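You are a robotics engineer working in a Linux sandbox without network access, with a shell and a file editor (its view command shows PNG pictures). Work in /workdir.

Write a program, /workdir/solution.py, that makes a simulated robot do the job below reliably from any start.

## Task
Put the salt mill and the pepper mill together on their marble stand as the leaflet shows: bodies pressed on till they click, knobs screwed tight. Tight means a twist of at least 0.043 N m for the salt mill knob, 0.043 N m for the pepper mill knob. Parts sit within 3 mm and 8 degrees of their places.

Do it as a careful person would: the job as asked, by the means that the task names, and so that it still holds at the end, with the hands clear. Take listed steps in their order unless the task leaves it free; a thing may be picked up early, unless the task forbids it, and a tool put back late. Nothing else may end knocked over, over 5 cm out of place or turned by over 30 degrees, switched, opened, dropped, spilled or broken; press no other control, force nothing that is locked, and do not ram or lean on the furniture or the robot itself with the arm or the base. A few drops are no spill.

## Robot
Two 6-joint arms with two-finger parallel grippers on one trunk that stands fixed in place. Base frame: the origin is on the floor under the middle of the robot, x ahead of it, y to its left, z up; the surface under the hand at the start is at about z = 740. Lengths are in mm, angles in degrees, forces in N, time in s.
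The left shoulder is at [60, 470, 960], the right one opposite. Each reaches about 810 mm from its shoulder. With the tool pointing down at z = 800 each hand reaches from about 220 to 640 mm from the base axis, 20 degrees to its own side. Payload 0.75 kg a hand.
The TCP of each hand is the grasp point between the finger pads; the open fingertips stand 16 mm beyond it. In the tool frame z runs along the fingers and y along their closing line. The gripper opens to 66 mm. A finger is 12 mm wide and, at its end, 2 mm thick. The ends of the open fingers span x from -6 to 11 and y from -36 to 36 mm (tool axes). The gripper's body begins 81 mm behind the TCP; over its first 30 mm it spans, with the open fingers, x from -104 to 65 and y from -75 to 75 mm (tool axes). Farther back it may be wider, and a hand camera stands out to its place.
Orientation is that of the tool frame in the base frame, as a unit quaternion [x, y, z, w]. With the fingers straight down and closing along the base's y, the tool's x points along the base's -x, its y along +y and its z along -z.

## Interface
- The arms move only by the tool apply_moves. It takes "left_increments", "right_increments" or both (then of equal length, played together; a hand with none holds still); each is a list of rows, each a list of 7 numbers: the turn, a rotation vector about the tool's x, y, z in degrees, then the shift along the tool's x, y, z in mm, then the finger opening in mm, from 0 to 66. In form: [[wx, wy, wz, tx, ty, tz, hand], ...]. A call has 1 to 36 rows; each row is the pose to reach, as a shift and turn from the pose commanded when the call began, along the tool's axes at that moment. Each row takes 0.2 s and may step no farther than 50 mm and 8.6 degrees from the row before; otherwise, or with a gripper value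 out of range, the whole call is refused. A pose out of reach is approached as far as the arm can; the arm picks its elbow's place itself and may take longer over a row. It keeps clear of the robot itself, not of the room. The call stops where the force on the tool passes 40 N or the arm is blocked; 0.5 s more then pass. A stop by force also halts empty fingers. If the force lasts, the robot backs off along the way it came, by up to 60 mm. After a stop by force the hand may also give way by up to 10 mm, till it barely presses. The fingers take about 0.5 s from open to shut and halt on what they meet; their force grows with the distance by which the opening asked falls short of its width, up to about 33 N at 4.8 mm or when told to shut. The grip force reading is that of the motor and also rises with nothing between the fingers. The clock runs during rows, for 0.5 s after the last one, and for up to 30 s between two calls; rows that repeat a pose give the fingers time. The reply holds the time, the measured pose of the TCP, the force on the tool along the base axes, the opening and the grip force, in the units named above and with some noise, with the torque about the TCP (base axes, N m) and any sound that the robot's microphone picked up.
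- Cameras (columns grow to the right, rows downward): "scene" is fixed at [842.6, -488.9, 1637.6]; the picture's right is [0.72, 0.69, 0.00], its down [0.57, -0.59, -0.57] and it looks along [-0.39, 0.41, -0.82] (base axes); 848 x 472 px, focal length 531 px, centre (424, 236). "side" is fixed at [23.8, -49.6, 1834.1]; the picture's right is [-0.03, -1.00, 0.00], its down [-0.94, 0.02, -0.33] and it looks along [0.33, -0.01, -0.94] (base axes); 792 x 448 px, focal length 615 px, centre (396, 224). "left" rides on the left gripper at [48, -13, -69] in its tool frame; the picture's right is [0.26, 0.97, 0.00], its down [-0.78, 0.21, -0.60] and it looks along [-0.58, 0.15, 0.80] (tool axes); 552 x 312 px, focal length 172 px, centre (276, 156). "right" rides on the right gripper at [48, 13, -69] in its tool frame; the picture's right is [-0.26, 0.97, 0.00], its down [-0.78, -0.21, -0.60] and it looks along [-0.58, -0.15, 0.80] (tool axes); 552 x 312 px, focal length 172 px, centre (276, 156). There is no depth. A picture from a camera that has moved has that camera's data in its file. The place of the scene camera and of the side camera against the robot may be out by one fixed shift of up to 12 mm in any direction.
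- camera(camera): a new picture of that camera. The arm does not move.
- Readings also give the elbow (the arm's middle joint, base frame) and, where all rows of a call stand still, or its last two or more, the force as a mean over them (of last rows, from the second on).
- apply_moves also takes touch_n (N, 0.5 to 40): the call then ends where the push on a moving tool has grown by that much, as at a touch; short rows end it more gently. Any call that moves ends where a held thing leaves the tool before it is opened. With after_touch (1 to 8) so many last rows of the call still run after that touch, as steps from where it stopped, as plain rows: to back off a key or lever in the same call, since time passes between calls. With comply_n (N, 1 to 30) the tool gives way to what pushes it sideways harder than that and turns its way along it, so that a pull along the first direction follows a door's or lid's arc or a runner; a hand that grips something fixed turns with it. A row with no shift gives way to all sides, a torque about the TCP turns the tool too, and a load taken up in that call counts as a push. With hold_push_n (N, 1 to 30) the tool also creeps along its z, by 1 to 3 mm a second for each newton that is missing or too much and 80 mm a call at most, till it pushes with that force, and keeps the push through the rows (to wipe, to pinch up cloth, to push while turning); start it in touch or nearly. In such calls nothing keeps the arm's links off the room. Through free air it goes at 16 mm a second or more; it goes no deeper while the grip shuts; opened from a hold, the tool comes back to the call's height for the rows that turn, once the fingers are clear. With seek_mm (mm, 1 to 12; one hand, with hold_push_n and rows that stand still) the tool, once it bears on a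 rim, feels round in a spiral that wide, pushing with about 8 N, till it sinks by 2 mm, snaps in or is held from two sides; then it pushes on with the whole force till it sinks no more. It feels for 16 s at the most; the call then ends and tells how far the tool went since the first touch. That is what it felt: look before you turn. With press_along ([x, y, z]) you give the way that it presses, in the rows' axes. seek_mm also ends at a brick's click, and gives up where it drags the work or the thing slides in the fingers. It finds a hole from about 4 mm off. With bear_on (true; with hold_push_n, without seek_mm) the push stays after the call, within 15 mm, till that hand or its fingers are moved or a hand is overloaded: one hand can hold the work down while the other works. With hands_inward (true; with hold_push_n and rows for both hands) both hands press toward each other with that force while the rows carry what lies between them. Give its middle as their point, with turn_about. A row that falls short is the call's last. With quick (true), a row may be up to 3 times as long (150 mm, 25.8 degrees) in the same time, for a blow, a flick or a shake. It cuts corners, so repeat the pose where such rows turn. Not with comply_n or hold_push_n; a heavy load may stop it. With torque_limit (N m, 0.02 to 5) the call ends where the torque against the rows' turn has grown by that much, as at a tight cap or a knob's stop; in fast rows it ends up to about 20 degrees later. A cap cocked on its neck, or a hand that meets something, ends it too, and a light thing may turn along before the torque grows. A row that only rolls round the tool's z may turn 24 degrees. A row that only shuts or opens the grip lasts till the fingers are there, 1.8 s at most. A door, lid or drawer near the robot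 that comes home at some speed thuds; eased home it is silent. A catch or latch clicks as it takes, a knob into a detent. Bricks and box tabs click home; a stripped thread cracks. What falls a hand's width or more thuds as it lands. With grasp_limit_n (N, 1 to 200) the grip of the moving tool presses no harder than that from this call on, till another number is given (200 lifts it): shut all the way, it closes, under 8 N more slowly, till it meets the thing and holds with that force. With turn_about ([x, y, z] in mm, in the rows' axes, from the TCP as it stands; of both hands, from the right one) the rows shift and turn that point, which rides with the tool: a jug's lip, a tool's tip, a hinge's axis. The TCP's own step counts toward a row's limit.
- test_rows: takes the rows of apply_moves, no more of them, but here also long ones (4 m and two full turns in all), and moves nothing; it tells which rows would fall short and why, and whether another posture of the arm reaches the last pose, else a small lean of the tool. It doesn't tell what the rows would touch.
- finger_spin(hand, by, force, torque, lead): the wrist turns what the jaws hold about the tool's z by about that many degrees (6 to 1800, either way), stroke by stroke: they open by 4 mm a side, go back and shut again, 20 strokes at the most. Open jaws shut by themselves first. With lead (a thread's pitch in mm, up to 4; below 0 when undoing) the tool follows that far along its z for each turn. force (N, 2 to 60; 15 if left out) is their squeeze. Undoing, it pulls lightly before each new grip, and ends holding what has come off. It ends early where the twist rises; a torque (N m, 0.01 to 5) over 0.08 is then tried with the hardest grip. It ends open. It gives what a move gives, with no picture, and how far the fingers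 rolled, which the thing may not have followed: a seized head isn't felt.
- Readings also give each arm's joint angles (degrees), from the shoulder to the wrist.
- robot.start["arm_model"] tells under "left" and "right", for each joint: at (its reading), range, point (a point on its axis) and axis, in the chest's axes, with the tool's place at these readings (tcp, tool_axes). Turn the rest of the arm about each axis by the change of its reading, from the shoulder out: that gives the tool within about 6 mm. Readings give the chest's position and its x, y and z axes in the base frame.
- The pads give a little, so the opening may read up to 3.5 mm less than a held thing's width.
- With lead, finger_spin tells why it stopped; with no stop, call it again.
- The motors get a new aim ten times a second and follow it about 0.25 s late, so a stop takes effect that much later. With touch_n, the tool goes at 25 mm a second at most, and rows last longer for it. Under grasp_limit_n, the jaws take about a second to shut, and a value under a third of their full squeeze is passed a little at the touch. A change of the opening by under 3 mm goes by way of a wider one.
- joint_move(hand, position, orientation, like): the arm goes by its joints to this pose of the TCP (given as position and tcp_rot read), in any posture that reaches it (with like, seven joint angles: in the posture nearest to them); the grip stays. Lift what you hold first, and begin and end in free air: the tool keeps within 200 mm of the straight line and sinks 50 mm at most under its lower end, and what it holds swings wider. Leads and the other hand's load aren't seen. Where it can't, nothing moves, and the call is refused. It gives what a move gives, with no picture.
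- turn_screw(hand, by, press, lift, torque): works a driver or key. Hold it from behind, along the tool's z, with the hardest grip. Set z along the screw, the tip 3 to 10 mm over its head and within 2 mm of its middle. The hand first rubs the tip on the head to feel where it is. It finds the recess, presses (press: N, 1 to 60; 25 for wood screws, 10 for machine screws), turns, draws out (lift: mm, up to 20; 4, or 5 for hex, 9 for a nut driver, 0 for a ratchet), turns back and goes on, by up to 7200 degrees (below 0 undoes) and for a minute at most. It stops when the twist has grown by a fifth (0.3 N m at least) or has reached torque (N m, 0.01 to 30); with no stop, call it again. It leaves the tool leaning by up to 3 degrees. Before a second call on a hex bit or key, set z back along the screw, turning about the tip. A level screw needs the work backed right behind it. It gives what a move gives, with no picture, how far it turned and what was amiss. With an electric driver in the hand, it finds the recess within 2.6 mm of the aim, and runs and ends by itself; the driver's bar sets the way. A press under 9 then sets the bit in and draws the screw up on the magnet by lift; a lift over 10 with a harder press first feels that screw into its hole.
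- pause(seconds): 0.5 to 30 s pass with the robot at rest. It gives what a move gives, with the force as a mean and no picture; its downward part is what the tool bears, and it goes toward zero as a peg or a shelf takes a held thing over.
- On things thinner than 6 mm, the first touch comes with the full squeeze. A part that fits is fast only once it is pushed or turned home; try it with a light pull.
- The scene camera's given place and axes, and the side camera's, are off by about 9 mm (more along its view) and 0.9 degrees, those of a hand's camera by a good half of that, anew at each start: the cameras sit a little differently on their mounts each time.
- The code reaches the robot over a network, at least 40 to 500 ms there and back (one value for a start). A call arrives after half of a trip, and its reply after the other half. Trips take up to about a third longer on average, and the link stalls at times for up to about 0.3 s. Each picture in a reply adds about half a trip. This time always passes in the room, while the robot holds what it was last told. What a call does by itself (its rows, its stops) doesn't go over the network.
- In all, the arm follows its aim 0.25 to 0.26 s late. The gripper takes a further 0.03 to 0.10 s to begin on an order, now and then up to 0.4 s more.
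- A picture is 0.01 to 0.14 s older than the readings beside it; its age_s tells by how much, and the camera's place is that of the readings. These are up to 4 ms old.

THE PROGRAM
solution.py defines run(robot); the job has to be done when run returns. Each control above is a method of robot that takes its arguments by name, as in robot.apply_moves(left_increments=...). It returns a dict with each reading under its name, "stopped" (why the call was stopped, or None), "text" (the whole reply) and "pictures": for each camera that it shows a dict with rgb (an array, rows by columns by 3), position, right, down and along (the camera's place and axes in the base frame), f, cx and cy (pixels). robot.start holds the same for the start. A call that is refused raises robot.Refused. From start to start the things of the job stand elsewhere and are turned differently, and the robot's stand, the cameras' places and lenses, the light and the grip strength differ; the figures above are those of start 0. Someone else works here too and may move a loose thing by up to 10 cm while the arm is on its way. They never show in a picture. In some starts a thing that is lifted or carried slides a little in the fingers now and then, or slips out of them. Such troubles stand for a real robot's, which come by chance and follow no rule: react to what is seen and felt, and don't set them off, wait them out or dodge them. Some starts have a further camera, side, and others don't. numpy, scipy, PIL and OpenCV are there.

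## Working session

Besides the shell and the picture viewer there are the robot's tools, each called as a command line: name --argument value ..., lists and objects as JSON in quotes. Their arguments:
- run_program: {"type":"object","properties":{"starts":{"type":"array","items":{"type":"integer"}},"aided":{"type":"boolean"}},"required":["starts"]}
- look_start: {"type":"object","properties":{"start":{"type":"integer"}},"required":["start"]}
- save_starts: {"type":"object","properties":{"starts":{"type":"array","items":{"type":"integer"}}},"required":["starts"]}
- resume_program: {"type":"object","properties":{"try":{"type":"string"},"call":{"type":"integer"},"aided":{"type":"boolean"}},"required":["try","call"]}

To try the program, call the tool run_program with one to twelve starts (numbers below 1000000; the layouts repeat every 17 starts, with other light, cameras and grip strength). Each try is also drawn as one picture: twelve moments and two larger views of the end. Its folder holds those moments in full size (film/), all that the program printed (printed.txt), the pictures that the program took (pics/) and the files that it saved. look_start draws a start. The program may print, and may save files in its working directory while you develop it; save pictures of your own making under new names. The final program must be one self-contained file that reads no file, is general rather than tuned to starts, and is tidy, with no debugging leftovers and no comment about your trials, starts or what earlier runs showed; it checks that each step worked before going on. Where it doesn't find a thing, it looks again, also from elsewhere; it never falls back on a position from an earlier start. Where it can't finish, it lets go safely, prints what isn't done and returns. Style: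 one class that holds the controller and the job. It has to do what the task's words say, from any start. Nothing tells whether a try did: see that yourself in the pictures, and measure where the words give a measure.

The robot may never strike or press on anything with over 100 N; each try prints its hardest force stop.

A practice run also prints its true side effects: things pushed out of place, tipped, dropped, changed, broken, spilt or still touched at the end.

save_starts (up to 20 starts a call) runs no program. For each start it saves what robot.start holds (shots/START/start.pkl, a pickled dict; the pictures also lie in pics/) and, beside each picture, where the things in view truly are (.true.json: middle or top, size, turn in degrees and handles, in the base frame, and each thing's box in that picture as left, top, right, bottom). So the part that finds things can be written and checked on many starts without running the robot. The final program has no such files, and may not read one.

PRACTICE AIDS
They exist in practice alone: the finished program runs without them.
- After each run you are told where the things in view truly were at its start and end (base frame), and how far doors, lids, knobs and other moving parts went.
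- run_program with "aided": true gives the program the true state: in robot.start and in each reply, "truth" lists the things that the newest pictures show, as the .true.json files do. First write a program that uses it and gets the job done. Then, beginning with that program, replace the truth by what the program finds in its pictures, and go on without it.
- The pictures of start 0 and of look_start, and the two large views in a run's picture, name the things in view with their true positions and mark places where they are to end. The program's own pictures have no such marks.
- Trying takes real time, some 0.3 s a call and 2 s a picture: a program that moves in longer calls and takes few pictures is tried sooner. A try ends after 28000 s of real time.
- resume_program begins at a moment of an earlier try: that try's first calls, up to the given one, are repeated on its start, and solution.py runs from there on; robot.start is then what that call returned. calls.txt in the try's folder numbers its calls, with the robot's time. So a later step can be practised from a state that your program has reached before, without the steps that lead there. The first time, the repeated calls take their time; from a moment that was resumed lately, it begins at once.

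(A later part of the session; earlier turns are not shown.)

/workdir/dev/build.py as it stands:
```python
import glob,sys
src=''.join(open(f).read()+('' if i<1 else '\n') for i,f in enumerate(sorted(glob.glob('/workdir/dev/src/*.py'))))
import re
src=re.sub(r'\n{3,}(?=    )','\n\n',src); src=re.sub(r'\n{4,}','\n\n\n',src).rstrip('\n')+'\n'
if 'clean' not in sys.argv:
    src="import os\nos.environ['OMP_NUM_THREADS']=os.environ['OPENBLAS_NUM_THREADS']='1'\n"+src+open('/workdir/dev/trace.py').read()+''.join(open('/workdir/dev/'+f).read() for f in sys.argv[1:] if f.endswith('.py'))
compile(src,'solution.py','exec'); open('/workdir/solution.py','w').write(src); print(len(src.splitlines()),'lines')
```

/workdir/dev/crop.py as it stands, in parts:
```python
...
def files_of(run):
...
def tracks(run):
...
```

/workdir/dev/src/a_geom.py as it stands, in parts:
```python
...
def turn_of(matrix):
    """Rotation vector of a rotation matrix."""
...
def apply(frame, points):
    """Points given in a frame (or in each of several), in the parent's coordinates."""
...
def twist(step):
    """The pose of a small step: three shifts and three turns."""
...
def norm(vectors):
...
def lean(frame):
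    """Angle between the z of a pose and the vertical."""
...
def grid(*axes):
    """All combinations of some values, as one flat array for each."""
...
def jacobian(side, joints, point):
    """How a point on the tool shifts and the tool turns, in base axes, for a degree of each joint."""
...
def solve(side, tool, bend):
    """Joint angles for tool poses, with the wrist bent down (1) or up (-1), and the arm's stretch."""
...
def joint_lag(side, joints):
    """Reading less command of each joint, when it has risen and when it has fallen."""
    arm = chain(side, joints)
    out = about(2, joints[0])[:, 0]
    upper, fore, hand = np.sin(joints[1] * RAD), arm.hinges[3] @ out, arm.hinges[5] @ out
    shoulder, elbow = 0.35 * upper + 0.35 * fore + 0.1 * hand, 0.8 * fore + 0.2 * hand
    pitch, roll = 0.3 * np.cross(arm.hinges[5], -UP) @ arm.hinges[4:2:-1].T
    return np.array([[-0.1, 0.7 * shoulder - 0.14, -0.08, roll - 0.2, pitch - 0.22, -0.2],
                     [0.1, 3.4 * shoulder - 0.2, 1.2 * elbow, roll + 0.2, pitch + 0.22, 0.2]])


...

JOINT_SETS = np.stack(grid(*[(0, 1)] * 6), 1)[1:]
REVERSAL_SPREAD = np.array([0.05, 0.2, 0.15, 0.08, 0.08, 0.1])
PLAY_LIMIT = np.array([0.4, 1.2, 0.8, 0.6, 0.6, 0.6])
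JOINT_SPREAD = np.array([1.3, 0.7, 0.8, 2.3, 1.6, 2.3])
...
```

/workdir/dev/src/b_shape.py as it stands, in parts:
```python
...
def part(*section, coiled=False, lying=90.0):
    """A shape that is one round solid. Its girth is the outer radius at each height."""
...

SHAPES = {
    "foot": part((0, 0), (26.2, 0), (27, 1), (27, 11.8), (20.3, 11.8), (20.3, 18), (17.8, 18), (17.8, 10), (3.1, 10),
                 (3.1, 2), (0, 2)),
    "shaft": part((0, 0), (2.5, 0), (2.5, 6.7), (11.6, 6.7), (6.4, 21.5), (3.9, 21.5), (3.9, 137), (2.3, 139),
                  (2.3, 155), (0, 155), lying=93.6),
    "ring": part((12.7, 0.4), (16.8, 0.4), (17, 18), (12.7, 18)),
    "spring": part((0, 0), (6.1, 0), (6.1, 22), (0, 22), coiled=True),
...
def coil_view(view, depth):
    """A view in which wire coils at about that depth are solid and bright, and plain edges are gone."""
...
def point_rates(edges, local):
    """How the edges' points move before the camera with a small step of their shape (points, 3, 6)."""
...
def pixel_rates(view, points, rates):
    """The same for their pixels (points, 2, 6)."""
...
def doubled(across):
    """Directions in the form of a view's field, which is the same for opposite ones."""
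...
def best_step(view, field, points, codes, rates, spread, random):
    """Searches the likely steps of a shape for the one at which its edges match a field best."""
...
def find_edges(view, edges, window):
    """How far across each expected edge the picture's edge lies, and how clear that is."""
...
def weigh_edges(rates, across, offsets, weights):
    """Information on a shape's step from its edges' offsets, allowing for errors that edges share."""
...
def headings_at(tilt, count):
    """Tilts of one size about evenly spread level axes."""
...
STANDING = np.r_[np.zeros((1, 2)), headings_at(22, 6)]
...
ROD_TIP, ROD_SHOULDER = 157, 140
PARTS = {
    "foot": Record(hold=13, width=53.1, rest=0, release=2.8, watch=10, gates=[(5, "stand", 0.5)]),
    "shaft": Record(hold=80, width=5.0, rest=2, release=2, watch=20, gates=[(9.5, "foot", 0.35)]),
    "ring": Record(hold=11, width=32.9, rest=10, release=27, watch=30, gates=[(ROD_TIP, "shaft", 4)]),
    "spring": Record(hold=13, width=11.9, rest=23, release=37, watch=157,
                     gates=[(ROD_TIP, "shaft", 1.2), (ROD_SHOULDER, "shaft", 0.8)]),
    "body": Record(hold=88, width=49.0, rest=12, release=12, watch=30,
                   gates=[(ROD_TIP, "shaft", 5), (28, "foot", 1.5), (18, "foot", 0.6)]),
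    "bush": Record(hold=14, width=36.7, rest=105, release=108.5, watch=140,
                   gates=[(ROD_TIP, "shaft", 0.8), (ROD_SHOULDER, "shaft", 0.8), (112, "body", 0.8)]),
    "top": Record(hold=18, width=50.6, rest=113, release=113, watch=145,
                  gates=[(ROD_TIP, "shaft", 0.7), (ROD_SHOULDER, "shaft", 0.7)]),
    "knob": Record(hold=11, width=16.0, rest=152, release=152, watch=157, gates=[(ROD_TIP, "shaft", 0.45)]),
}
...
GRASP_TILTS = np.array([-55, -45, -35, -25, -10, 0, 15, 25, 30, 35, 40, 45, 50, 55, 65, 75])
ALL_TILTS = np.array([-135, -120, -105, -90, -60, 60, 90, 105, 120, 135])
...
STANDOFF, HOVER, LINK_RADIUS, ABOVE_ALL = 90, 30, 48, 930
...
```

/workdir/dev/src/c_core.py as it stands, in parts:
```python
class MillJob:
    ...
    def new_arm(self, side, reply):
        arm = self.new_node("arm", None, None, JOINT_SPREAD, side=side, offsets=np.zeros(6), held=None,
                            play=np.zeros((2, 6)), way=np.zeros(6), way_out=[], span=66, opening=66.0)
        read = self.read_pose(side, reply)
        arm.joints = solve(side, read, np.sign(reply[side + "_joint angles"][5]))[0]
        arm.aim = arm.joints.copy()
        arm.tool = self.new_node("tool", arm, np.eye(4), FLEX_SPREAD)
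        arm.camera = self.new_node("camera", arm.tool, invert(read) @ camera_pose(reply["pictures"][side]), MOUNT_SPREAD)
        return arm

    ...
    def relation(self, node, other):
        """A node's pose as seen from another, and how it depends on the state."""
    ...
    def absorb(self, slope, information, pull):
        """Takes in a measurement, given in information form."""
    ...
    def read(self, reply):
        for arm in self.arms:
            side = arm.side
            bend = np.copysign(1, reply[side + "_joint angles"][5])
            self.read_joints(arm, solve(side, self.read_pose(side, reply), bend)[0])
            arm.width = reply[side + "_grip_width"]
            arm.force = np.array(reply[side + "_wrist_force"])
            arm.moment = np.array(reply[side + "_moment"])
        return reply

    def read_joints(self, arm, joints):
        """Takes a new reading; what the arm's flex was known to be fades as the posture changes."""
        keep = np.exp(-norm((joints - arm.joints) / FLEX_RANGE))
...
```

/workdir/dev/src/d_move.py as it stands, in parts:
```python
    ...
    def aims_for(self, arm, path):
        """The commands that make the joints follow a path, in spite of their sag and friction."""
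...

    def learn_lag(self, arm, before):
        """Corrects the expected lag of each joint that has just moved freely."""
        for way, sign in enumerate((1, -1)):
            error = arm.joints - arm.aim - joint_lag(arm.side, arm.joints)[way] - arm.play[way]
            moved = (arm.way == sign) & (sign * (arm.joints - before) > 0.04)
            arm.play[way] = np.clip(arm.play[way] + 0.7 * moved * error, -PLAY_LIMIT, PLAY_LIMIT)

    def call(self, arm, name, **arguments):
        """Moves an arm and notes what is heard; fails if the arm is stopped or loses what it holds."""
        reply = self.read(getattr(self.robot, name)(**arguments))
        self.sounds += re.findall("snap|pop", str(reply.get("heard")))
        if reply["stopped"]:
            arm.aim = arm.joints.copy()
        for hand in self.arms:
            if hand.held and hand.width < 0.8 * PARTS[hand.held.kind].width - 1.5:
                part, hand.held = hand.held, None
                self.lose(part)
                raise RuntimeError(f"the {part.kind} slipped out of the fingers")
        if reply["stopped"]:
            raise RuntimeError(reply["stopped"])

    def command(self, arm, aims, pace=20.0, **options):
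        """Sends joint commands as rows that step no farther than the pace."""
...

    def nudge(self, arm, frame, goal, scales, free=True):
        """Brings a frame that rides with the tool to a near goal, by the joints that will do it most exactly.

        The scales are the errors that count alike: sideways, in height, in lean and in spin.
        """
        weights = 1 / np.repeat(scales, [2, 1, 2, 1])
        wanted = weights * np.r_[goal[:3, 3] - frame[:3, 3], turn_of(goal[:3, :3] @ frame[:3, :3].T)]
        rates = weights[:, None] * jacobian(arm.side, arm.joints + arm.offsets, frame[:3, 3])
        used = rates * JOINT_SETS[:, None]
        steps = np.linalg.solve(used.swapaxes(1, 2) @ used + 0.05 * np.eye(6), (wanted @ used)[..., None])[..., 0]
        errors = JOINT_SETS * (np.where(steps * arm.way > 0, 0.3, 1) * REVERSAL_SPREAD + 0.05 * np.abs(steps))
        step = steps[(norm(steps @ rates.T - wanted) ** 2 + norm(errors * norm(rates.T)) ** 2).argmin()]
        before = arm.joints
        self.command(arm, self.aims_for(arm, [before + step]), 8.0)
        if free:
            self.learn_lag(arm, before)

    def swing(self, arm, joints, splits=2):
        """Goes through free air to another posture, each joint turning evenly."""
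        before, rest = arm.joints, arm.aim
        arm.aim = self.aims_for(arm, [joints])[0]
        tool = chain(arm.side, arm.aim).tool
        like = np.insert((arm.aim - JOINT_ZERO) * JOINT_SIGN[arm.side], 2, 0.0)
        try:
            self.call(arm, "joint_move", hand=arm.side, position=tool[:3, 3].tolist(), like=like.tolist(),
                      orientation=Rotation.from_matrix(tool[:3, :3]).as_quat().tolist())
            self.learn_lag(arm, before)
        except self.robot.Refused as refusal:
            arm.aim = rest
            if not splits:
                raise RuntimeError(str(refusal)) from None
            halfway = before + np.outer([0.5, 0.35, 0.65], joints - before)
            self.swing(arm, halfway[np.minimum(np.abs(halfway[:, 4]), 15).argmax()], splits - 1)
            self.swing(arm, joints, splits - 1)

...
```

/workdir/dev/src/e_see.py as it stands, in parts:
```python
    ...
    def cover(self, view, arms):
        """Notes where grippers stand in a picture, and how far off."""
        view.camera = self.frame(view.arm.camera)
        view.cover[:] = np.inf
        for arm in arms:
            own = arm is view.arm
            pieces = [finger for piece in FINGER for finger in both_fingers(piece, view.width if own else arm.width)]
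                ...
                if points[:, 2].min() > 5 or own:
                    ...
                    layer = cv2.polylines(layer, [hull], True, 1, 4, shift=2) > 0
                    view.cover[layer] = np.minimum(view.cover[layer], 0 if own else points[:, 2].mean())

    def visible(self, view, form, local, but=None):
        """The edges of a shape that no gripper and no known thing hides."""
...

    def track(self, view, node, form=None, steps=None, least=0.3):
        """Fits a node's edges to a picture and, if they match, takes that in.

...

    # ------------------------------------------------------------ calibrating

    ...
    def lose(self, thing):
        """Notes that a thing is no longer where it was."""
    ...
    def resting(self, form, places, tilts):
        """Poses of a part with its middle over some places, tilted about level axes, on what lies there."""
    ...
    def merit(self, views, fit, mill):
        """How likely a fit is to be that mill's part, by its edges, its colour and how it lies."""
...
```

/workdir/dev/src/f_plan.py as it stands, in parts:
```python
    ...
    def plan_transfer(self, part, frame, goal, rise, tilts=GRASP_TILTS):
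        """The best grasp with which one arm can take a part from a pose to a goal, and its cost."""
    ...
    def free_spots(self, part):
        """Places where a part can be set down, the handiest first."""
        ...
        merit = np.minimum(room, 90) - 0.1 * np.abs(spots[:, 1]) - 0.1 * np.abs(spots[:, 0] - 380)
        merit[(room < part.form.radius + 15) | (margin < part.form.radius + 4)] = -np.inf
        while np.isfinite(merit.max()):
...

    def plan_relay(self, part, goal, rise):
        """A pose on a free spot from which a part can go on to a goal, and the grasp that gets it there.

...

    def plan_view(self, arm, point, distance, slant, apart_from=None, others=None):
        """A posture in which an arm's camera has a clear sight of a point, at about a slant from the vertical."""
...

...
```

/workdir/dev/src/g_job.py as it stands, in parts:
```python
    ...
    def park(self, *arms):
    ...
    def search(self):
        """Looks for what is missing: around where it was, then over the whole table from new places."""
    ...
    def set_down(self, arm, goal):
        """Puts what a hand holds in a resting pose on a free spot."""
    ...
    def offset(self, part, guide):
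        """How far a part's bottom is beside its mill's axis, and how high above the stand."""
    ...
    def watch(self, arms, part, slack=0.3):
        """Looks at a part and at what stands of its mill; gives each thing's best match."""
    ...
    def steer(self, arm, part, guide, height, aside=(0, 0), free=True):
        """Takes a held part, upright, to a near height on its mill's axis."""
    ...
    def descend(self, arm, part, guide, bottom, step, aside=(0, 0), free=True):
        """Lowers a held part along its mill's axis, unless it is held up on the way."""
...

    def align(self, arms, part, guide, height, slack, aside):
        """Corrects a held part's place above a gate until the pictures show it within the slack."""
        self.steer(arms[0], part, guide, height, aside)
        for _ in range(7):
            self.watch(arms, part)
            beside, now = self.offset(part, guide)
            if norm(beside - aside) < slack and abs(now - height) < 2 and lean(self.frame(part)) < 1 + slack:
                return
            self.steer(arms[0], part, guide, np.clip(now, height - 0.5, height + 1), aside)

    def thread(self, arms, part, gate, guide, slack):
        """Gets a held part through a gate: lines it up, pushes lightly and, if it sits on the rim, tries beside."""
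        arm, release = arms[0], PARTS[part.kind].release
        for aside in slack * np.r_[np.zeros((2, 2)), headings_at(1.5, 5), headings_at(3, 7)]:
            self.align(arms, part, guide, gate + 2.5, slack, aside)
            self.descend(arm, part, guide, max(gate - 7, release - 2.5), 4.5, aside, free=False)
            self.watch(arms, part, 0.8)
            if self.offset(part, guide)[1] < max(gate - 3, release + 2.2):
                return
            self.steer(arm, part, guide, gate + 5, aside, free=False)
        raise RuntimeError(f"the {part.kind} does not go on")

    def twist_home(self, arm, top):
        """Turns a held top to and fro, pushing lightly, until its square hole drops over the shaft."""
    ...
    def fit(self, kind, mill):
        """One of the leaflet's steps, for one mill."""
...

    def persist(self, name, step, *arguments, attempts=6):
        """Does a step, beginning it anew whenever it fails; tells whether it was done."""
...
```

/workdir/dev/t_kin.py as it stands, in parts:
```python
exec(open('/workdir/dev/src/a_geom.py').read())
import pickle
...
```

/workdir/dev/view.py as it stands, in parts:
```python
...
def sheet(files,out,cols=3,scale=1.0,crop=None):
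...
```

View /tmp/a.png

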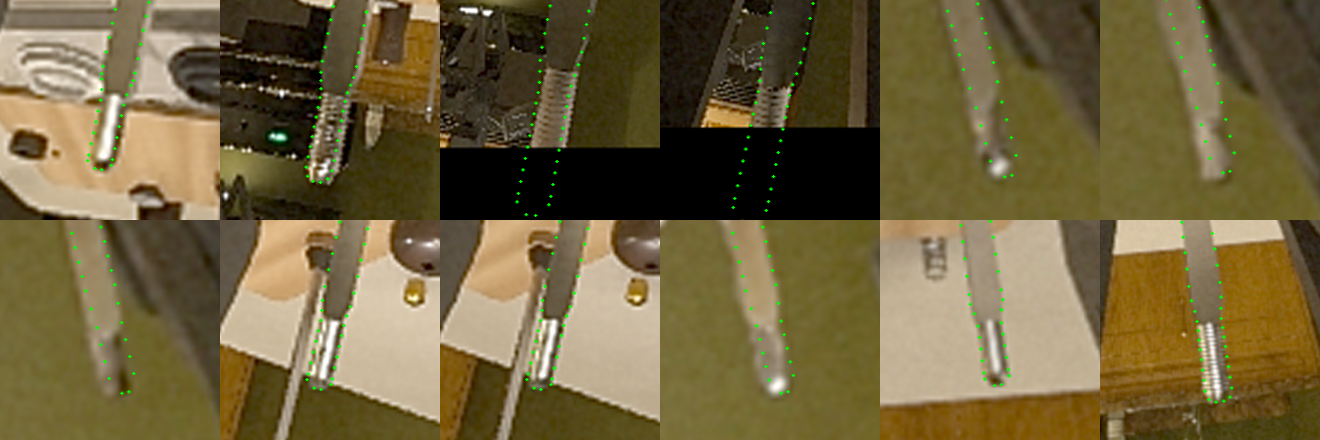

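```bash
cd /workdir/dev; python - <<'E'
import re
def sub(f,a,b,n=1):
    s=open('src/'+f).read(); assert s.count(a)>=1,(f,a); open('src/'+f,'w').write(s.replace(a,b) if n==0 else s.replace(a,b,n))
sub('b_shape.py','''    "shaft": part((0, 0), (2.5, 0), (2.5, 6.7), (11.6, 6.7), (6.4, 21.5), (3.9, 21.5), (3.9, 137), (2.3, 139),
                  (2.3, 155), (0, 155), lying=93.6),
''','''    "shaft": SHAFTS[2],
''')
sub('b_shape.py','''SHAPES = {
''','''# The shaft's rod is square, so its width depends on the side from which it is seen.
SHAFTS = [part((0, 0), (1.5, 0.4), (2.4, 1.8), (2.4, 8), (11.2, 8), (6.3, 21.5), (rod, 21.5), (rod, 136), (2.3, 140),
               (2.3, 154), (1.3, 155), (0, 155), lying=93.6) for rod in (3.0, 3.35, 3.7, 4.15)]
SHAPES = {
''')
s=open('src/e_see.py').read()
a=s.index('    def track('); b=s.index('    # ------------------------------------------------------------ calibrating')
s=s[:a]+'''    def fit_edges(self, view, node, form, local, spread, steps):
        """Fits a shape to a picture, near a pose in the camera's axes. Gives the match and what it tells."""
        edges, depth = self.visible(view, form, local, node), apply(local, form.middle)[2]
        if len(edges.own) < 10:
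            return None
        view = coil_view(view, depth) if form.coiled else view
        if steps is None:
            field, codes = view.field, doubled(edges.across)
        else:
            field = np.dstack([cv2.Sobel(steps, cv2.CV_32F, 1, 0), cv2.Sobel(steps, cv2.CV_32F, 0, 1)])
            codes = -edges.across
        field = field * (view.cover > depth)[..., None]
        step = best_step(view, field, edges.points, codes, point_rates(edges, local), spread, self.random)
        for window in (2.5, 1.5):
            edges = self.visible(view, form, local @ twist(step), node)
            if len(edges.own) < 10:
                return None
            rates = pixel_rates(view, edges.points, point_rates(edges, local @ twist(step)))
            rates = (edges.across[..., None] * rates).sum(1)
            offsets, weights = find_edges(view, edges, window)
            offsets += rates @ step
            for width in (0.6 * window, 0.4 * window, 0.4 * window):
                trust = weights / (1 + ((offsets - rates @ step) / width) ** 2) ** 2
                information, pull = weigh_edges(rates, edges.across, offsets, trust)
                step = spread @ np.linalg.solve(np.eye(6) + information @ spread, pull)
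        return Record(match=trust.mean(), information=information, pull=pull)

    def track(self, view, node, form=None, steps=None, least=0.3):
        """Fits a node's edges to a picture and, if they match, takes that in.

        With steps, an image in which the shape is brighter than its ground, the first search uses that.
        Gives the match, from 0 to 1, or None if too little of the node is in sight.
        """
        form = form or node.form
        local, slope = self.relation(node, view.arm.camera)
        middle = apply(local, form.middle)
        if middle[2] < 30 or np.any(np.abs(middle[:2]) > middle[2] * view.centre / view.focal + 2 * form.size):
            return None
        fits = [self.fit_edges(view, node, variant, local, slope @ self.cov @ slope.T, steps)
                for variant in (SHAFTS if node.kind == "shaft" else [form])]
        best = max(filter(None, fits), key=lambda fit: fit.match, default=None)
        if best and best.match > least:
            self.absorb(slope, best.information, best.pull)
        return best and best.match

'''+s[b:]
s=s.replace("0 if own else points[:, 2].mean())","0 if own else points[:, 2].mean() - 25)")
open('src/e_see.py','w').write(s)

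sub('a_geom.py','''    return np.array([[-0.1, 0.7 * shoulder - 0.14, -0.08, roll - 0.2, pitch - 0.22, -0.2],
                     [0.1, 3.4 * shoulder - 0.2, 1.2 * elbow, roll + 0.2, pitch + 0.22, 0.2]])''',
'''    return np.array([[-0.1, 0.7 * shoulder - 0.14, 0.2 * elbow - 0.08, roll - 0.12, pitch - 0.07, -0.1],
                     [0.1, 3.4 * shoulder - 0.2, 0.8 * elbow, roll + 0.12, pitch + 0.07, 0.1]])''')
sub('a_geom.py','''JOINT_SETS = np.stack(grid(*[(0, 1)] * 6), 1)[1:]
REVERSAL_SPREAD = np.array([0.05, 0.2, 0.15, 0.08, 0.08, 0.1])
''','''IS_SHOULDER = np.arange(6) == 1
LANDING_SPREAD = np.array([0.06, 0.11, 0.25, 0.25, 0.25, 0.25])
LAG_SPREAD = np.array([0.04, 0.25, 0.2, 0.1, 0.15, 0.1])
''')
s=open('src/d_move.py').read()
a=s.index('    def learn_lag('); b=s.index('    def call(')
s=s[:a]+'''    def learn_lag(self, arm, before):
        """Corrects the joints' expected lag after a free move; the shoulder's only for the way that it went."""
        ways = arm.way * np.array([[1], [-1]]) > 0
        error = (ways * (arm.joints - arm.aim - joint_lag(arm.side, arm.joints) - arm.play)).sum(0)
        arm.lag_doubt += (LAG_SPREAD ** 2 - arm.lag_doubt) * min(0.04 + norm(arm.joints - before) / 60, 1)
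        counts = ~IS_SHOULDER | ways & (arm.way * (arm.joints - before) > 0.04)
        gain = counts * arm.lag_doubt / (arm.lag_doubt + LANDING_SPREAD ** 2)
        arm.play = np.clip(arm.play + gain * error, -PLAY_LIMIT, PLAY_LIMIT)
        arm.lag_doubt *= 1 - gain

'''+s[b:]
a=s.index('    def nudge('); b=s.index('    def swing(')
s=s[:a]+'''    def nudge(self, arm, frame, goal, scales, free=True):
        """Brings a frame that rides with the tool to a near goal. The shoulder turns back only if it has to.

        The scales are the errors that count alike: sideways, in height, in lean and in spin.
        """
        weights = 1 / np.repeat(scales, [2, 1, 2, 1])
        wanted = weights * np.r_[goal[:3, 3] - frame[:3, 3], turn_of(goal[:3, :3] @ frame[:3, :3].T)]
        rates = weights[:, None] * jacobian(arm.side, arm.joints + arm.offsets, frame[:3, 3])
        full, spared = (np.linalg.solve(used.T @ used + 0.03 * np.eye(6), wanted @ used)
                        for used in (rates, rates * ~IS_SHOULDER))
        step = spared if full[1] * arm.way[1] < 0 and norm(rates @ (full - spared)) < 1.2 else full
        before = arm.joints
        self.command(arm, self.aims_for(arm, [before + step]), 8.0)
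        if free:
            self.learn_lag(arm, before)

'''+s[b:]
open('src/d_move.py','w').write(s)
sub('c_core.py','play=np.zeros((2, 6)), way=np.zeros(6), way_out=[], span=66, opening=66.0)','''play=np.zeros((2, 6)), lag_doubt=np.zeros((2, 6)), way=np.zeros(6), way_out=[],
                            span=66, opening=66.0)''')

s=open('src/g_job.py').read()
a=s.index('    def align('); b=s.index('    def twist_home(')
s=s[:a]+'''    def align(self, arms, part, guide, height, slack, aside):
        """Corrects a held part's place above a gate until the pictures show it upright and within the slack."""
        for _ in range(4):
            self.steer(arms[0], part, guide, height, aside)
            self.watch(arms, part)
            beside, now = self.offset(part, guide)
            if norm(beside - aside) < slack and abs(now - height) < 3 and lean(self.frame(part)) < 0.5 + slack:
                return

    def thread(self, arms, part, gate, guide, slack):
        """Gets a held part through a gate: lines it up, pushes lightly and, if it sits on the rim, tries beside."""
        arm, release = arms[0], PARTS[part.kind].release
        for aside in slack * np.r_[np.zeros((3, 2)), headings_at(0.9, 5), headings_at(1.8, 7)]:
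            self.align(arms, part, guide, gate + 4, slack, aside)
            self.descend(arm, part, guide, max(gate - 6, release - 2.5), 4, aside, free=False)
            self.watch(arms, part, 0.8)
            if self.offset(part, guide)[1] < max(gate - 3, release + 2.2):
                return
            self.steer(arm, part, guide, gate + 5, aside, free=False)
        raise RuntimeError(f"the {part.kind} does not go on")

'''+s[b:]
a=s.index('        for arm in self.arms:\n            for spot in itertools.islice(self.free_spots(arm.held)'); b=s.index('    def persist(')
s=s[:a]+'''        for arm in self.arms:
            for goal in self.resting_places(arm.held) if arm.held else ():
                try:
                    self.set_down(arm, goal)
                except RuntimeError as trouble:
                    print(f"Setting down: {trouble}.")
                self.park(arm)
                if not arm.held:
                    break

'''+s[b:]
open('src/g_job.py','w').write(s)
s=open('src/f_plan.py').read()
a=s.index('    def plan_relay('); b=s.index('    def plan_view(')
print(s[a:b][:0])
s=s[:a]+'''    def resting_places(self, part):
        """Poses in which a part can be set down: standing, if it can stand, and then lying."""
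        for tilts in (STANDING[:1], headings_at(90, 4))[part.kind == "shaft":]:
            for spot in itertools.islice(self.free_spots(part), 8):
                yield from self.resting(part.form, np.tile(spot[:2], (len(tilts), 1)), tilts)

    def plan_relay(self, part, goal, rise):
        """A pose on a free spot from which a part can go on to a goal, and the grasp that gets it there.

        The part is stood up if that can be done; else it is laid down so that its top is easier to get at.
        """
        frame, best = self.frame(part), Record(cost=np.inf)
        for stop in self.resting_places(part):
            if best.cost < 20 or np.isfinite(best.cost) and lean(stop) > lean(best.stop) + 45:
                break
            onward = self.plan_transfer(part, stop, goal, rise).cost
            if onward < best.cost:
                plan = self.plan_transfer(part, frame, stop, HOVER, ALL_TILTS if lean(stop) > 45 else GRASP_TILTS)
                if plan.cost + onward < best.cost:
                    best = Record(cost=plan.cost + onward, plan=plan, stop=stop)
        if not np.isfinite(best.cost):
            raise RuntimeError(f"there is no way to bring the {part.kind} to its place")
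        return best.plan, best.stop

'''+s[b:]
s=s.replace('''        merit[(room < part.form.radius + 15) | (margin < part.form.radius + 4)] = -np.inf''','''        size = part.form.size if part.kind == "shaft" else part.form.radius
        merit[(room < size + 15) | (margin < size + 4)] = -np.inf''')
open('src/f_plan.py','w').write(s)
sub('b_shape.py','gates=[(5, "stand", 0.5)]','gates=[(5, "stand", 1)]')
sub('b_shape.py','gates=[(9.5, "foot", 0.35)]','gates=[(9.5, "foot", 0.9)]')
sub('b_shape.py','gates=[(ROD_TIP, "shaft", 1.2), (ROD_SHOULDER, "shaft", 0.8)]','gates=[(ROD_TIP, "shaft", 1.4), (ROD_SHOULDER, "shaft", 1.2)]')
sub('b_shape.py','(28, "foot", 1.5), (18, "foot", 0.6)','(28, "foot", 1.8), (18, "foot", 1.1)')
sub('b_shape.py','gates=[(ROD_TIP, "shaft", 0.8), (ROD_SHOULDER, "shaft", 0.8), (112, "body", 0.8)]','gates=[(ROD_TIP, "shaft", 1.2), (ROD_SHOULDER, "shaft", 1.2), (112, "body", 1.3)]')
sub('b_shape.py','gates=[(ROD_TIP, "shaft", 0.7), (ROD_SHOULDER, "shaft", 0.7)]','gates=[(ROD_TIP, "shaft", 1.1), (ROD_SHOULDER, "shaft", 1.1)]')
sub('b_shape.py','gates=[(ROD_TIP, "shaft", 0.45)]','gates=[(ROD_TIP, "shaft", 0.9)]')
E
cat > tr2.py <<'E'
"""compact trace: python tr2.py RUN [lo hi] [v]"""
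import sys,re,glob
run=sys.argv[1]; f=glob.glob(f'/workdir/runs/{run}*/trace.txt')[0]; nums=[int(a) for a in sys.argv[2:] if a.isdigit()] or [0,99999]
for l in open(f):
    try: n=int(l[:4])
    except ValueError: print(l.rstrip()[:200]); continue
    if not nums[0]<=n<=nums[1]: continue
    if 'v' in sys.argv: print(re.sub(' +',' ',l.rstrip().replace('0.','.'))[:330])
    elif re.search(r'^ *\d+ (fit|make_room|tighten|take_st|END|search)|!!|HEARD|STOPPED|REFUSED|found|relay|set_down|lose(?!_)',l) : print(re.sub(' +',' ',l.rstrip())[:200])
E
python build.py
```

```text
2082 lines
```

run_program --starts '[0]' --aided true

```text
start 0: the program ran to its end; ended at 739 s after 677 calls; force stops 0; side effects: none; picture: runs/034_start0/film.png
truly, at the start (base frame, mm): marble mill stand middle [482.0, -81.0, 751.0], turned 13.0 degrees; salt mill foot middle [362.0, 270.0, 761.0], turned 146.0 degrees; salt mill shaft middle [536.0, 223.0, 831.0], turned -90.0 degrees; salt burr ring middle [330.0, 41.0, 749.0], turned 53.0 degrees; mill spring middle [417.0, 208.0, 763.0], turned -153.0 degrees; mill bush middle [499.0, 65.0, 748.0], turned -45.0 degrees; salt mill top middle [410.0, 405.0, 757.0], turned -112.0 degrees; pepper mill foot middle [325.0, -133.0, 749.0], turned -13.0 degrees; pepper mill shaft middle [536.0, -313.0, 831.0], turned -90.0 degrees; pepper burr ring middle [357.0, -275.0, 761.0], turned 36.0 degrees; mill spring middle [533.0, -465.0, 751.0], turned -47.0 degrees; mill bush middle [451.0, -399.0, 760.0], turned 152.0 degrees; pepper mill top middle [561.0, -228.0, 769.0], turned -18.0 degrees; salt mill body middle [575.0, 394.0, 790.0], turned -20.0 degrees; salt mill knob middle [474.0, 193.0, 762.0], turned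 158.0 degrees; pepper mill body middle [456.0, -493.0, 790.0], turned -56.0 degrees
truly, at the end (base frame, mm): marble mill stand middle [482.0, -81.0, 751.0], turned 13.0 degrees; salt mill foot middle [430.0, -87.0, 767.0], turned -124.0 degrees; salt mill shaft middle [431.0, -87.0, 837.0], turned -53.0 degrees; salt burr ring middle [430.0, -87.0, 777.0], turned 75.0 degrees; mill spring middle [430.0, -87.0, 792.0], turned -31.0 degrees; mill bush middle [499.0, 65.0, 748.0], turned -45.0 degrees; salt mill top middle [410.0, 405.0, 757.0], turned -112.0 degrees; pepper mill foot middle [531.0, -64.0, 767.0], turned 97.0 degrees; pepper mill shaft middle [531.0, -64.0, 837.0], turned 47.0 degrees; pepper burr ring middle [531.0, -64.0, 777.0], turned -20.0 degrees; mill spring middle [533.0, -465.0, 751.0], turned -47.0 degrees; mill bush middle [451.0, -399.0, 760.0], turned 152.0 degrees; pepper mill top middle [561.0, -228.0, 769.0], turned -18.0 degrees; salt mill body middle [575.0, 394.0, 790.0], turned -20.0 degrees; salt mill knob middle [474.0, 193.0, 762.0], turned 158.0 degrees; pepper mill body middle [456.0, -493.0, 790.0], turned -56.0 degrees
pepper ring: the ring does not sit right.
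pepper ring: there is no way to bring the ring to its place.
pepper ring: there is no way to bring the ring to its place.
pepper ring: there is no way to bring the ring to its place.
pepper ring: there is no way to bring the ring to its place.
pepper ring: there is no way to bring the ring to its place.
salt spring: the spring does not sit right.
salt spring: the spring is not where it was.
salt spring: there is no way to bring the spring to its place.
salt spring: there is no way to bring the spring to its place.
salt spring: there is no way to bring the spring to its place.
salt spring: there is no way to bring the spring to its place.
Not done: pepper ring, salt spring, pepper spring, salt body, pepper body, salt bush, pepper bush, salt top, pepper top, salt knob, salt knob's tightening, pepper knob, pepper knob's tightening.
```

```bash
cd /workdir/dev; python tr2.py 034 | tail -32; python tr2.py 034 130 520 v | grep -v "view$" | cut -c1-260 | head -120
```

```text
 440 !! there is no way to bring the ring to its place
 440 fit ring pepper [t489 r404 c134]
 440 relay Pring 160 [t489 r405 c134]
 440 !! there is no way to bring the ring to its place
 440 fit ring pepper [t489 r439 c169]
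 440 relay Pring 160 [t489 r440 c169]
 440 !! there is no way to bring the ring to its place
 440 fit ring pepper [t489 r473 c202]
 440 relay Pring 160 [t489 r473 c203]
 440 !! there is no way to bring the ring to its place
 440 fit spring salt [t489 r504 c234]
 516 HEARD thud
 521 !! the spring does not sit right
 525 fit spring salt [t588 r571 c240]
 532 lose Sspring
 532 !! the spring is not where it was
 536 fit spring salt [t603 r581 c241]
 669 found Sspr0.02/92 missing []
 677 lose Sspring
 677 found Sspr0.08/89 missing []
 677 relay Sspring 150 [t739 r660 c249]
 677 !! there is no way to bring the spring to its place
 677 fit spring salt [t739 r692 c281]
 677 relay Sspring 150 [t739 r692 c281]
 677 !! there is no way to bring the spring to its place
 677 fit spring salt [t739 r723 c312]
 677 relay Sspring 150 [t739 r723 c312]
 677 !! there is no way to bring the spring to its place
 677 fit spring salt [t739 r751 c340]
 677 relay Sspring 150 [t739 r751 c340]
 677 !! there is no way to bring the spring to its place
 677 END t739 r781 c370
 137 lose Sshaft
 137 lose Stop
 137 lose Pbush
 137 lose Pknob
 137 lose Pspring
 137 found Ssha.36 Stop.13 Pbus.33 Pkno.40 Pspr.21 missing []
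 137 fit foot salt [t177 r124 c45]
 137 . plan l t35 o66 c1.4
 137 pick Sfoot [t177 r125 c47]
 146 . l:Sfoo.63 l:Skno.46 l:Sspr.44 l:Sfoo.50 l:Sfoo.47 w53.1
 149 . l:Sfoo.56
 149 insert left Sfoot [t206 r139 c47]
 156 . l:stan.30 l:Sfoo.49 r:stan.38 r:Sfoo.41 => [-2.12 -.41] h31.1 l.5 T[428 -87 798]/0
 159 . >23.0:23.6(1.6,F3) l:stan.30 l:Sfoo.49 r:stan.39 r:Sfoo.40 => [1.59 .31] h23.6 l.0 T[432 -86 790]/1
 160 . >13.0:13.2(1.8,F4)
 160 thread Sfoot 5 stand 1
 163 . >9.0:8.3(.6,F4) l:stan.34 l:Sfoo.54 r:stan.43 r:Sfoo.48 => [.18 .46] h8.6 l.1 T[430 -86 775]/1
 168 . >5.9:4.7(.7,F3) >3.1:4.1(1.7,F5) >.3:3.3(1.6,F8) l:stan.33 l:Sfoo.51 r:stan.42 r:Sfoo.42 => [ 1.15 -.61] h3.5 l.5 T[431 -87 770]/2
 171 inspect Sfoot stand
 173 . l:stan.32 l:Sfoo.58 r:stan.47 r:Sfoo.41 => [.71 .54] h.8 l.3 T[430 -86 767]/0
 175 . l:stan.34 l:Sfoo.56 r:stan.46 r:Sfoo.41 => [.77 .46] h.9 l.3 T[430 -86 767]/0
 179 fit foot pepper [t235 r162 c49]
 179 . plan r t-25 o66 c.6
 179 pick Pfoot [t235 r163 c50]
 191 . r:Pfoo.53 r:Pfoo.67 r:Pfoo.64 w53.1
 194 . r:Pfoo.57
 194 insert right Pfoot [t252 r173 c51]
 203 . r:stan.40 r:Pfoo.58 l:stan.20 l:Pfoo.37 => [ .07 -1.27] h34.6 l1.0 T[532 -64 801]/1
 206 . >23.0:25.0(.9,F5) r:stan.40 r:Pfoo.56 l:stan.35 l:Pfoo.39 => [.74 .47] h24.9 l1.0 T[532 -63 791]/1
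 207 . >13.0:12.5(1.9,F4)
 207 thread Pfoot 5 stand 1
 210 . >9.0:8.0(.9,F4) r:stan.38 r:Pfoo.55 l:stan.33 l:Pfoo.32 => [-1.07 .65] h8.1 l.7 T[531 -63 774]/1
 213 . >9.0:8.7(.4,F3) r:stan.44 r:Pfoo.57 l:stan.33 l:Pfoo.36 => [ .41 -.12] h8.9 l.4 T[532 -64 775]/0
 218 . >6.0:7.6(.2,F2) >3.2:3.5(.5,F4) >.3:2.1(.2,F4) r:stan.37 r:Pfoo.51 l:stan.35 l:Pfoo.41 => [-.27 .42] h2.0 l.3 T[532 -64 768]/0
 221 inspect Pfoot stand
 223 . r:stan.37 r:Pfoo.51 l:stan.32 l:Pfoo.26 => [-.19 .56] h2.2 l2.3 T[532 -63 767]/0
 225 . r:stan.37 r:Pfoo.54 l:stan.32 l:Pfoo.21 => [-.18 .61] h2.2 l2.2 T[532 -63 767]/0
 230 fit shaft salt [t286 r199 c53]
 230 . plan l t35 o30 c.3
 230 pick Sshaft [t286 r200 c55]
 243 . l:Ssha.49 l:Skno.59 l:Sspr.67 l:Ssha.51 l:Ssha.52 w4.9
 246 . l:Ssha.42
 246 insert left Sshaft [t304 r210 c55]
 253 . l:stan.48 l:Sfoo.39 l:Ssha.48 r:stan.33 r:Sfoo.43 r:Ssha.38 => [ .37 -.46] h41.5 l1.4 T[432 -89 876]/2
 256 . >27.5:28.6(1.9,F3) l:stan.46 l:Sfoo.41 l:Ssha.54 r:stan.35 r:Sfoo.40 r:Ssha.37 => [ 1.57 -1.17] h28.3 l1.1 T[433 -89 864]/1 T[430 -86 767]/0
 257 . >17.5:18.3(.3,F3)
 257 thread Sshaft 9.50 foot .90
 260 . >13.5:14.8(.7,F2) l:stan.46 l:Sfoo.40 l:Ssha.47 r:stan.34 r:Sfoo.46 r:Ssha.35 => [.92 .08] h15.1 l.5 T[431 -87 849]/0 T[430 -86 767]/0
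 263 . >13.5:12.8(.4,F1) l:stan.48 l:Sfoo.43 l:Ssha.47 r:stan.36 r:Sfoo.46 r:Ssha.35 => [.06 .22] h12.7 l.6 T[431 -86 847]/0 T[430 -86 767]/0
 268 . >9.6:6.6(1.1,F0) >6.6:4.5(1.0,F2) >3.5:5.3(.8,F3) l:stan.47 l:Sfoo.31 l:Ssha.52 r:stan.34 r:Sfoo.40 r:Ssha.40 => [ .16 -.5 ] h5.1 l.2 T[430 -87 841]/1 T[430 -87 767]/0
 272 . >1.0:4.8(1.0,F4)
 272 inspect Sshaft foot
 274 . l:stan.50 l:Sfoo.51 l:Ssha.58 r:stan.36 r:Sfoo.35 r:Ssha.54 => [ .56 -.85] h1.2 l.7 T[431 -87 837]/0 T[430 -87 767]/0
 276 . l:stan.52 l:Sfoo.49 l:Ssha.60 r:stan.36 r:Sfoo.39 r:Ssha.53 => [ .55 -.85] h1.2 l.7 T[431 -87 837]/0 T[430 -87 767]/0
 280 fit shaft pepper [t335 r234 c58]
 280 . plan r t25 o30 c.1
 280 pick Pshaft [t335 r235 c59]
 294 . r:Psha.69 r:Pbus.52 r:Pkno.34 r:Pspr.67 r:Psha.49 r:Psha.44 w5.0
 297 . r:Psha.44
 297 insert right Pshaft [t354 r246 c59]
 305 . r:stan.49 r:Pfoo.33 r:Psha.44 l:stan.41 l:Pfoo.19 l:Psha.51 => [1.1 .68] h38.3 l2.2 T[534 -62 874]/2 T[532 -63 767]/0
 308 . >27.5:28.1(.7,F-4) r:stan.58 r:Pfoo.43 r:Psha.39 l:stan.41 l:Pfoo.23 l:Psha.46 => [ .95 -.26] h28.0 l.0 T[532 -64 864]/0 T[532 -63 767]/0
 309 . >17.5:2.4(1.3,F-4)
 309 thread Pshaft 9.50 foot .90
 312 . >13.5:15.4(1.0,F-0) r:stan.46 r:Pfoo.37 r:Psha.35 l:stan.44 l:Pfoo.27 l:Psha.44 => [-.05 -.88] h15.6 l.4 T[531 -65 852]/1 T[532 -63 767]/0
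 318 . >12.6:1.8(1.4,F1) >9.5:9.7(.5,F2) >6.5:6.3(.8,F5) >3.5:3.0(.8,F3) r:stan.53 r:Pfoo.39 r:Psha.38 l:stan.44 l:Pfoo.29 l:Psha.46 => [1.03 .18] h3.1 l.6 T[532 -64 839]/0 T[532 -64 767]/0
 321 inspect Pshaft foot
 323 . r:stan.54 r:Pfoo.44 r:Psha.42 l:stan.41 l:Pfoo.33 l:Psha.57 => [1.05 .21] h1.3 l.1 T[532 -63 837]/0 T[532 -64 767]/0
 325 . r:stan.42 r:Pfoo.36 r:Psha.41 l:stan.45 l:Pfoo.32 l:Psha.60 => [.91 .22] h1.4 l.2 T[532 -63 837]/0 T[532 -64 767]/0
 329 fit ring salt [t384 r267 c62]
 329 . plan r t30 o48 c3.3
 329 pick Sring [t384 r270 c64]
 343 . r:Srin.71 r:Srin.66 r:Srin.60 w32.9
 346 . r:Srin.59
 346 insert right Sring [t403 r280 c65]
 354 . r:stan.45 r:Ssha.45 r:Srin.64 l:stan.35 l:Sfoo.31 l:Ssha.58 l:Srin.56 => [-2.15 2.47] h186.7 l.6 T[430 -85 954]/0 T[430 -87 767]/0
 357 . >175.0:174.2(.9,F2) r:stan.29 r:Ssha.48 r:Srin.62 l:stan.35 l:Sfoo.30 l:Ssha.57 l:Srin.28 => [.23 1.1 ] h174.5 l.1 T[430 -87 939]/1 T[431 -87 837]/0
 358 . >165.0:165.2(.6,F5)
 358 thread Sring 157 shaft 4
 361 . >161.0:162.0(.7,F4) r:stan.35 r:Sfoo.35 r:Ssha.41 r:Srin.64 l:stan.35 l:Sfoo.33 l:Ssha.54 l:Srin.63 => [-.62 -.47] h161.7 l.3 T[430 -88 928]/1 T[431 -87 837]/0
 366 . >158.1:159.9(.6,F4) >154.6:155.9(.8,F5) >151.0:151.7(.6,F3) r:stan.35 r:Sfoo.28 r:Ssha.56 r:Srin.63 l:stan.36 l:Sfoo.32 l:Ssha.52 l:Srin.68 => [.23 .17] h151.7 l.3 T[431 -87 918]/1 T[431 -87 837]/0
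 378 . >137.7:14.6(.6,F4) >123.8:124.8(.7,F4) >109.8:112.4(1.7,F5) >95.8:97.0(1.0,F4) >81.9:84.0(1.6,F4) >67.9:69.1(2.1,F4) >53.9:53.4(1.2,F4) >4.0:41.7(1.2,F4) >26.0:28.5(2.0,F4)
 378 inspect Sring shaft
 380 . r:stan.47 r:Sfoo.47 r:Ssha.54 r:Srin.70 l:stan.32 l:Sfoo.35 l:Ssha.54 l:Srin.45 => [-.67 .54] h1.7 l.3 T[430 -87 777]/0 T[431 -87 837]/0
 382 . r:stan.47 r:Sfoo.50 r:Ssha.56 r:Srin.59 l:stan.33 l:Sfoo.39 l:Ssha.61 l:Srin.44 => [-.7 .55] h1.6 l.3 T[430 -87 777]/0 T[431 -87 837]/0
 386 fit ring pepper [t441 r307 c67]
 386 . plan r t45 o48 c2.5
 386 pick Pring [t441 r309 c69]
 397 . r:Prin.66 r:Prin.64 r:Prin.50 w32.9
 400 . r:Prin.57
 400 insert right Pring [t457 r318 c69]
 407 . r:Psha.58 r:Prin.67 l:stan.44 l:Psha.48 l:Pfoo.30 l:Prin.33 => [-.31 -.03] h184.5 l.2 T[532 -64 951]/0 T[532 -63 837]/0
 410 . >175.0:175.6(.6,F4) r:Psha.65 r:Prin.66 l:stan.45 l:Psha.49 l:Pfoo.30 l:Prin.33 => [ .59 -.2 ] h175.5 l.3 T[532 -64 942]/1 T[532 -63 837]/0
 411 . >165.0:165.4(.9,F4)
 411 thread Pring 157 shaft 4
 414 . >161.0:157.7(.5,F2) r:Psha.68 r:Prin.66 l:stan.47 l:Psha.50 l:Pfoo.32 l:Prin.37 => [.28 .14] h157.2 l.1 T[532 -63 924]/1 T[532 -63 837]/0
 417 . >161.0:157.2(.8,F-2) r:Psha.69 r:Prin.65 l:stan.46 l:Psha.52 l:Pfoo.32 l:Prin.38 => [-.36 -.86] h157.0 l.5 T[532 -64 925]/1 T[532 -63 837]/0
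 420 . >161.0:157.4(.9,F-3) r:Psha.72 r:Prin.65 l:stan.47 l:Psha.51 l:Pfoo.33 l:Prin.40 => [-.33 -.71] h157.1 l.3 T[532 -64 925]/1 T[532 -63 837]/0
 423 . >161.0:16.6(.9,F-3) r:Psha.73 r:Prin.67 l:stan.44 l:Psha.50 l:Pfoo.33 l:Prin.42 => [ .64 -.01] h16.4 l.1 T[533 -63 928]/1 T[532 -63 837]/0
 428 . >157.3:159.8(.7,F1) >154.1:155.2(.9,F3) >151.0:152.8(1.0,F2) r:Psha.71 r:Prin.66 l:stan.43 l:Psha.49 l:Pfoo.32 l:Prin.48 => [-.62 -.68] h152.7 l.1 T[532 -64 921]/1 T[532 -63 837]/0
 431 . >138.6:144.2(1.7,F4)
 431 HEARD thud
 432 inspect Pring shaft
 434 . r:Psha.64 l:stan.42 l:Psha.37 l:Pfoo.18 l:Prin.20 => [1.42 1.95] h1.1 l.5 T[531 -64 777]/0 T[531 -64 837]/0
 436 . r:Psha.68 l:stan.41 l:Psha.44 l:Pfoo.19 l:Prin.14 => [1.43 1.97] h1.1 l.5 T[531 -64 777]/0 T[531 -64 837]/0
 436 !! the ring does not sit right
 440 fit ring pepper [t489 r342 c72]
 440 . noplan
 440 relay Pring 160 [t489 r342 c72]
 440 . plan r t30 o48 c3.8
 440 . noplan
 440 . plan r t45 o48 c3.3
 440 . noplan
 440 . plan r t30 o48 c6.1
 440 . noplan
 440 . plan l t45 o40 c6.9
 440 . noplan
 440 . plan r t45 o48 c2.5
 440 . noplan
 440 . plan r t30 o48 c3.8
```

```bash
cd /workdir/dev; sed -i "s/l.rstrip().replace('0.','.')/re.sub(r'(?<!\\\\d)0\\\\.','.',l.rstrip())/" tr2.py; python tr2.py 034 441 535 v | grep -v "view$" | cut -c1-230 | awk '{gsub(/[lr]:(stan|.foo|.rin)[.0-9]* /,""); print}'; python crop.py 034_start0 spring /tmp/a.png 467 468 474 475 518 519 520 521
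```

```text
 453 . l:Sspr.56 l:Skno.54 l:Sspr.33 l:Sspr.14 w11.5
 456 . l:Sspr.40
 456 insert left Sspring [t536 r523 c235]
 464 . l:Ssha.51 l:Sspr.08 r:Ssha.47 => [-.29 .12] h189.6 l.5 T[430 -86 960]/4 T[431 -87 837]/0
 467 . >175.0:177.0(.4,F4) l:Ssha.53 l:Sspr.14 r:Ssha.47 => [-.6 -.13] h177.4 l.1 T[430 -87 946]/3 T[431 -87 837]/0
 468 . >165.0:164.7(.8,F5)
 468 thread Sspring 157 shaft 1.40
 471 . >161.0:162.7(1.0,F4) l:Ssha.52 l:Sspr.19 r:Ssha.51 => [ 1.04 -1.22] h162.3 l.4 T[431 -88 932]/4 T[431 -87 837]/0
 474 . >161.0:160.2(.6,F4) l:Ssha.47 l:Sspr.15 r:Ssha.53 => [.73 .05] h160.1 l.2 T[430 -86 930]/3 T[431 -87 837]/0
 479 . >157.1:156.5(.5,F4) >154.0:153.9(.8,F5) >151.0:150.1(.3,F5) l:Ssha.48 l:Sspr.27 r:Ssha.52 => [.48 .18] h150.1 l.4 T[430 -87 920]/3 T[431 -87 837]/0
 480 . >148.0:148.5(1.2,F5)
 480 thread Sspring 140 shaft 1.20
 483 . >144.0:140.0(.9,F2) l:Ssha.66 l:Sspr.38 r:Ssha.56 => [-1.24 1.19] h141.4 l2.3 T[431 -86 910]/3 T[431 -87 837]/0
 486 . >144.0:144.9(.7,F3) l:Ssha.53 l:Sspr.17 r:Ssha.57 => [ .03 -.64] h144.2 l.3 T[431 -88 913]/4 T[431 -87 837]/0
 491 . >140.8:144.0(1.2,F4) >137.4:141.2(1.1,F4) >134.0:138.5(1.8,F4) l:Ssha.51 l:Sspr.33 r:Ssha.31 => [ .08 -1.11] h137.9 l2.2 T[431 -89 908]/5 T[431 -88 838]/1
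 495 . >145.0:143.7(.3,F0) >144.0:145.1(.3,F2) l:Ssha.56 l:Sspr.06 r:Ssha.53 => [ .01 -.72] h144.8 l.1 T[431 -88 914]/7 T[431 -87 837]/0
 500 . >141.2:142.9(.8,F3) >137.6:140.8(.6,F4) >134.0:137.2(.3,F4) l:Ssha.58 l:Sspr.08 r:Ssha.53 => [-.01 -.06] h137.3 l.1 T[430 -87 905]/7 T[431 -87 837]/0
 504 . >145.0:140.8(1.6,F-1) >144.0:140.8(1.8,F-0) l:Ssha.70 l:Sspr.08 r:Ssha.54 => [-1.9 .87] h140.7 l.4 T[429 -87 911]/6 T[431 -87 837]/0
 507 . >144.0:143.2(1.3,F-1) l:Ssha.63 l:Sspr.09 r:Ssha.55 => [-1.06 .36] h143.2 l.4 T[430 -87 913]/7 T[431 -87 837]/0
 512 . >140.1:140.7(1.1,F3) >137.1:139.3(.6,F4) >134.0:136.4(.8,F3) l:Ssha.67 l:Sspr.11 r:Ssha.58 => [-.27 .56] h136.4 l.1 T[430 -87 906]/7 T[431 -87 837]/0
 516 . >122.1:125.4(.9,F4) >107.7:118.8(2.8,F8)
 516 HEARD thud
 517 inspect Sspring shaft
 519 . l:Ssha.62 r:Ssha.44 => [ 1.57 -1.61] h23.2 l1.0 T[430 -87 792]/0 T[431 -87 837]/0
 521 . l:Ssha.60 r:Ssha.45 => [ 1.52 -1.57] h23.3 l1.0 T[430 -87 792]/0 T[431 -87 837]/0
 521 !! the spring does not sit right
 525 fit spring salt [t588 r571 c240]
 525 . plan l t-55 o30 c5.3
 525 pick Sspring [t588 r572 c241]
 532 . l:Sspr.27 l:Sspr.17 l:Sspr.06
 532 lose Sspring
 532 !! the spring is not where it was
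none 468
none 475
```

```bash
cd /workdir/dev; python crop.py 034_start0 spring /tmp/a.png 446 448 456 463 473 478 499 511; python - <<'E'
from crop import *
run='034_start0'; T,P=tracks(run); print([(t[0],t[1][0],t[4] and round(float(t[4]),2)) for t in T if t[2]=='spring' and 441<t[0]<535])
sheet([files_of(run)[n] for n in (464,474,500,518,519,521)],'/tmp/b.png',2,1.2)
E
```

```text
[(444, 'l', 0.56), (446, 'l', 0.33), (448, 'l', 0.14), (456, 'l', 0.4), (463, 'l', 0.08), (464, 'r', None), (466, 'l', 0.14), (467, 'r', None), (470, 'l', 0.19), (471, 'r', None), (473, 'l', 0.15), (474, 'r', None), (478, 'l', 0.27), (479, 'r', None), (482, 'l', 0.38), (483, 'r', None), (485, 'l', 0.17), (486, 'r', None), (490, 'l', 0.33), (491, 'r', None), (494, 'l', 0.06), (495, 'r', None), (499, 'l', 0.08), (500, 'r', None), (503, 'l', 0.08), (504, 'r', None), (506, 'l', 0.09), (507, 'r', None), (511, 'l', 0.11), (512, 'r', None), (518, 'l', None), (519, 'r', None), (520, 'l', None), (521, 'r', None), (528, 'l', 0.27), (530, 'l', 0.17), (532, 'l', 0.06)]
```

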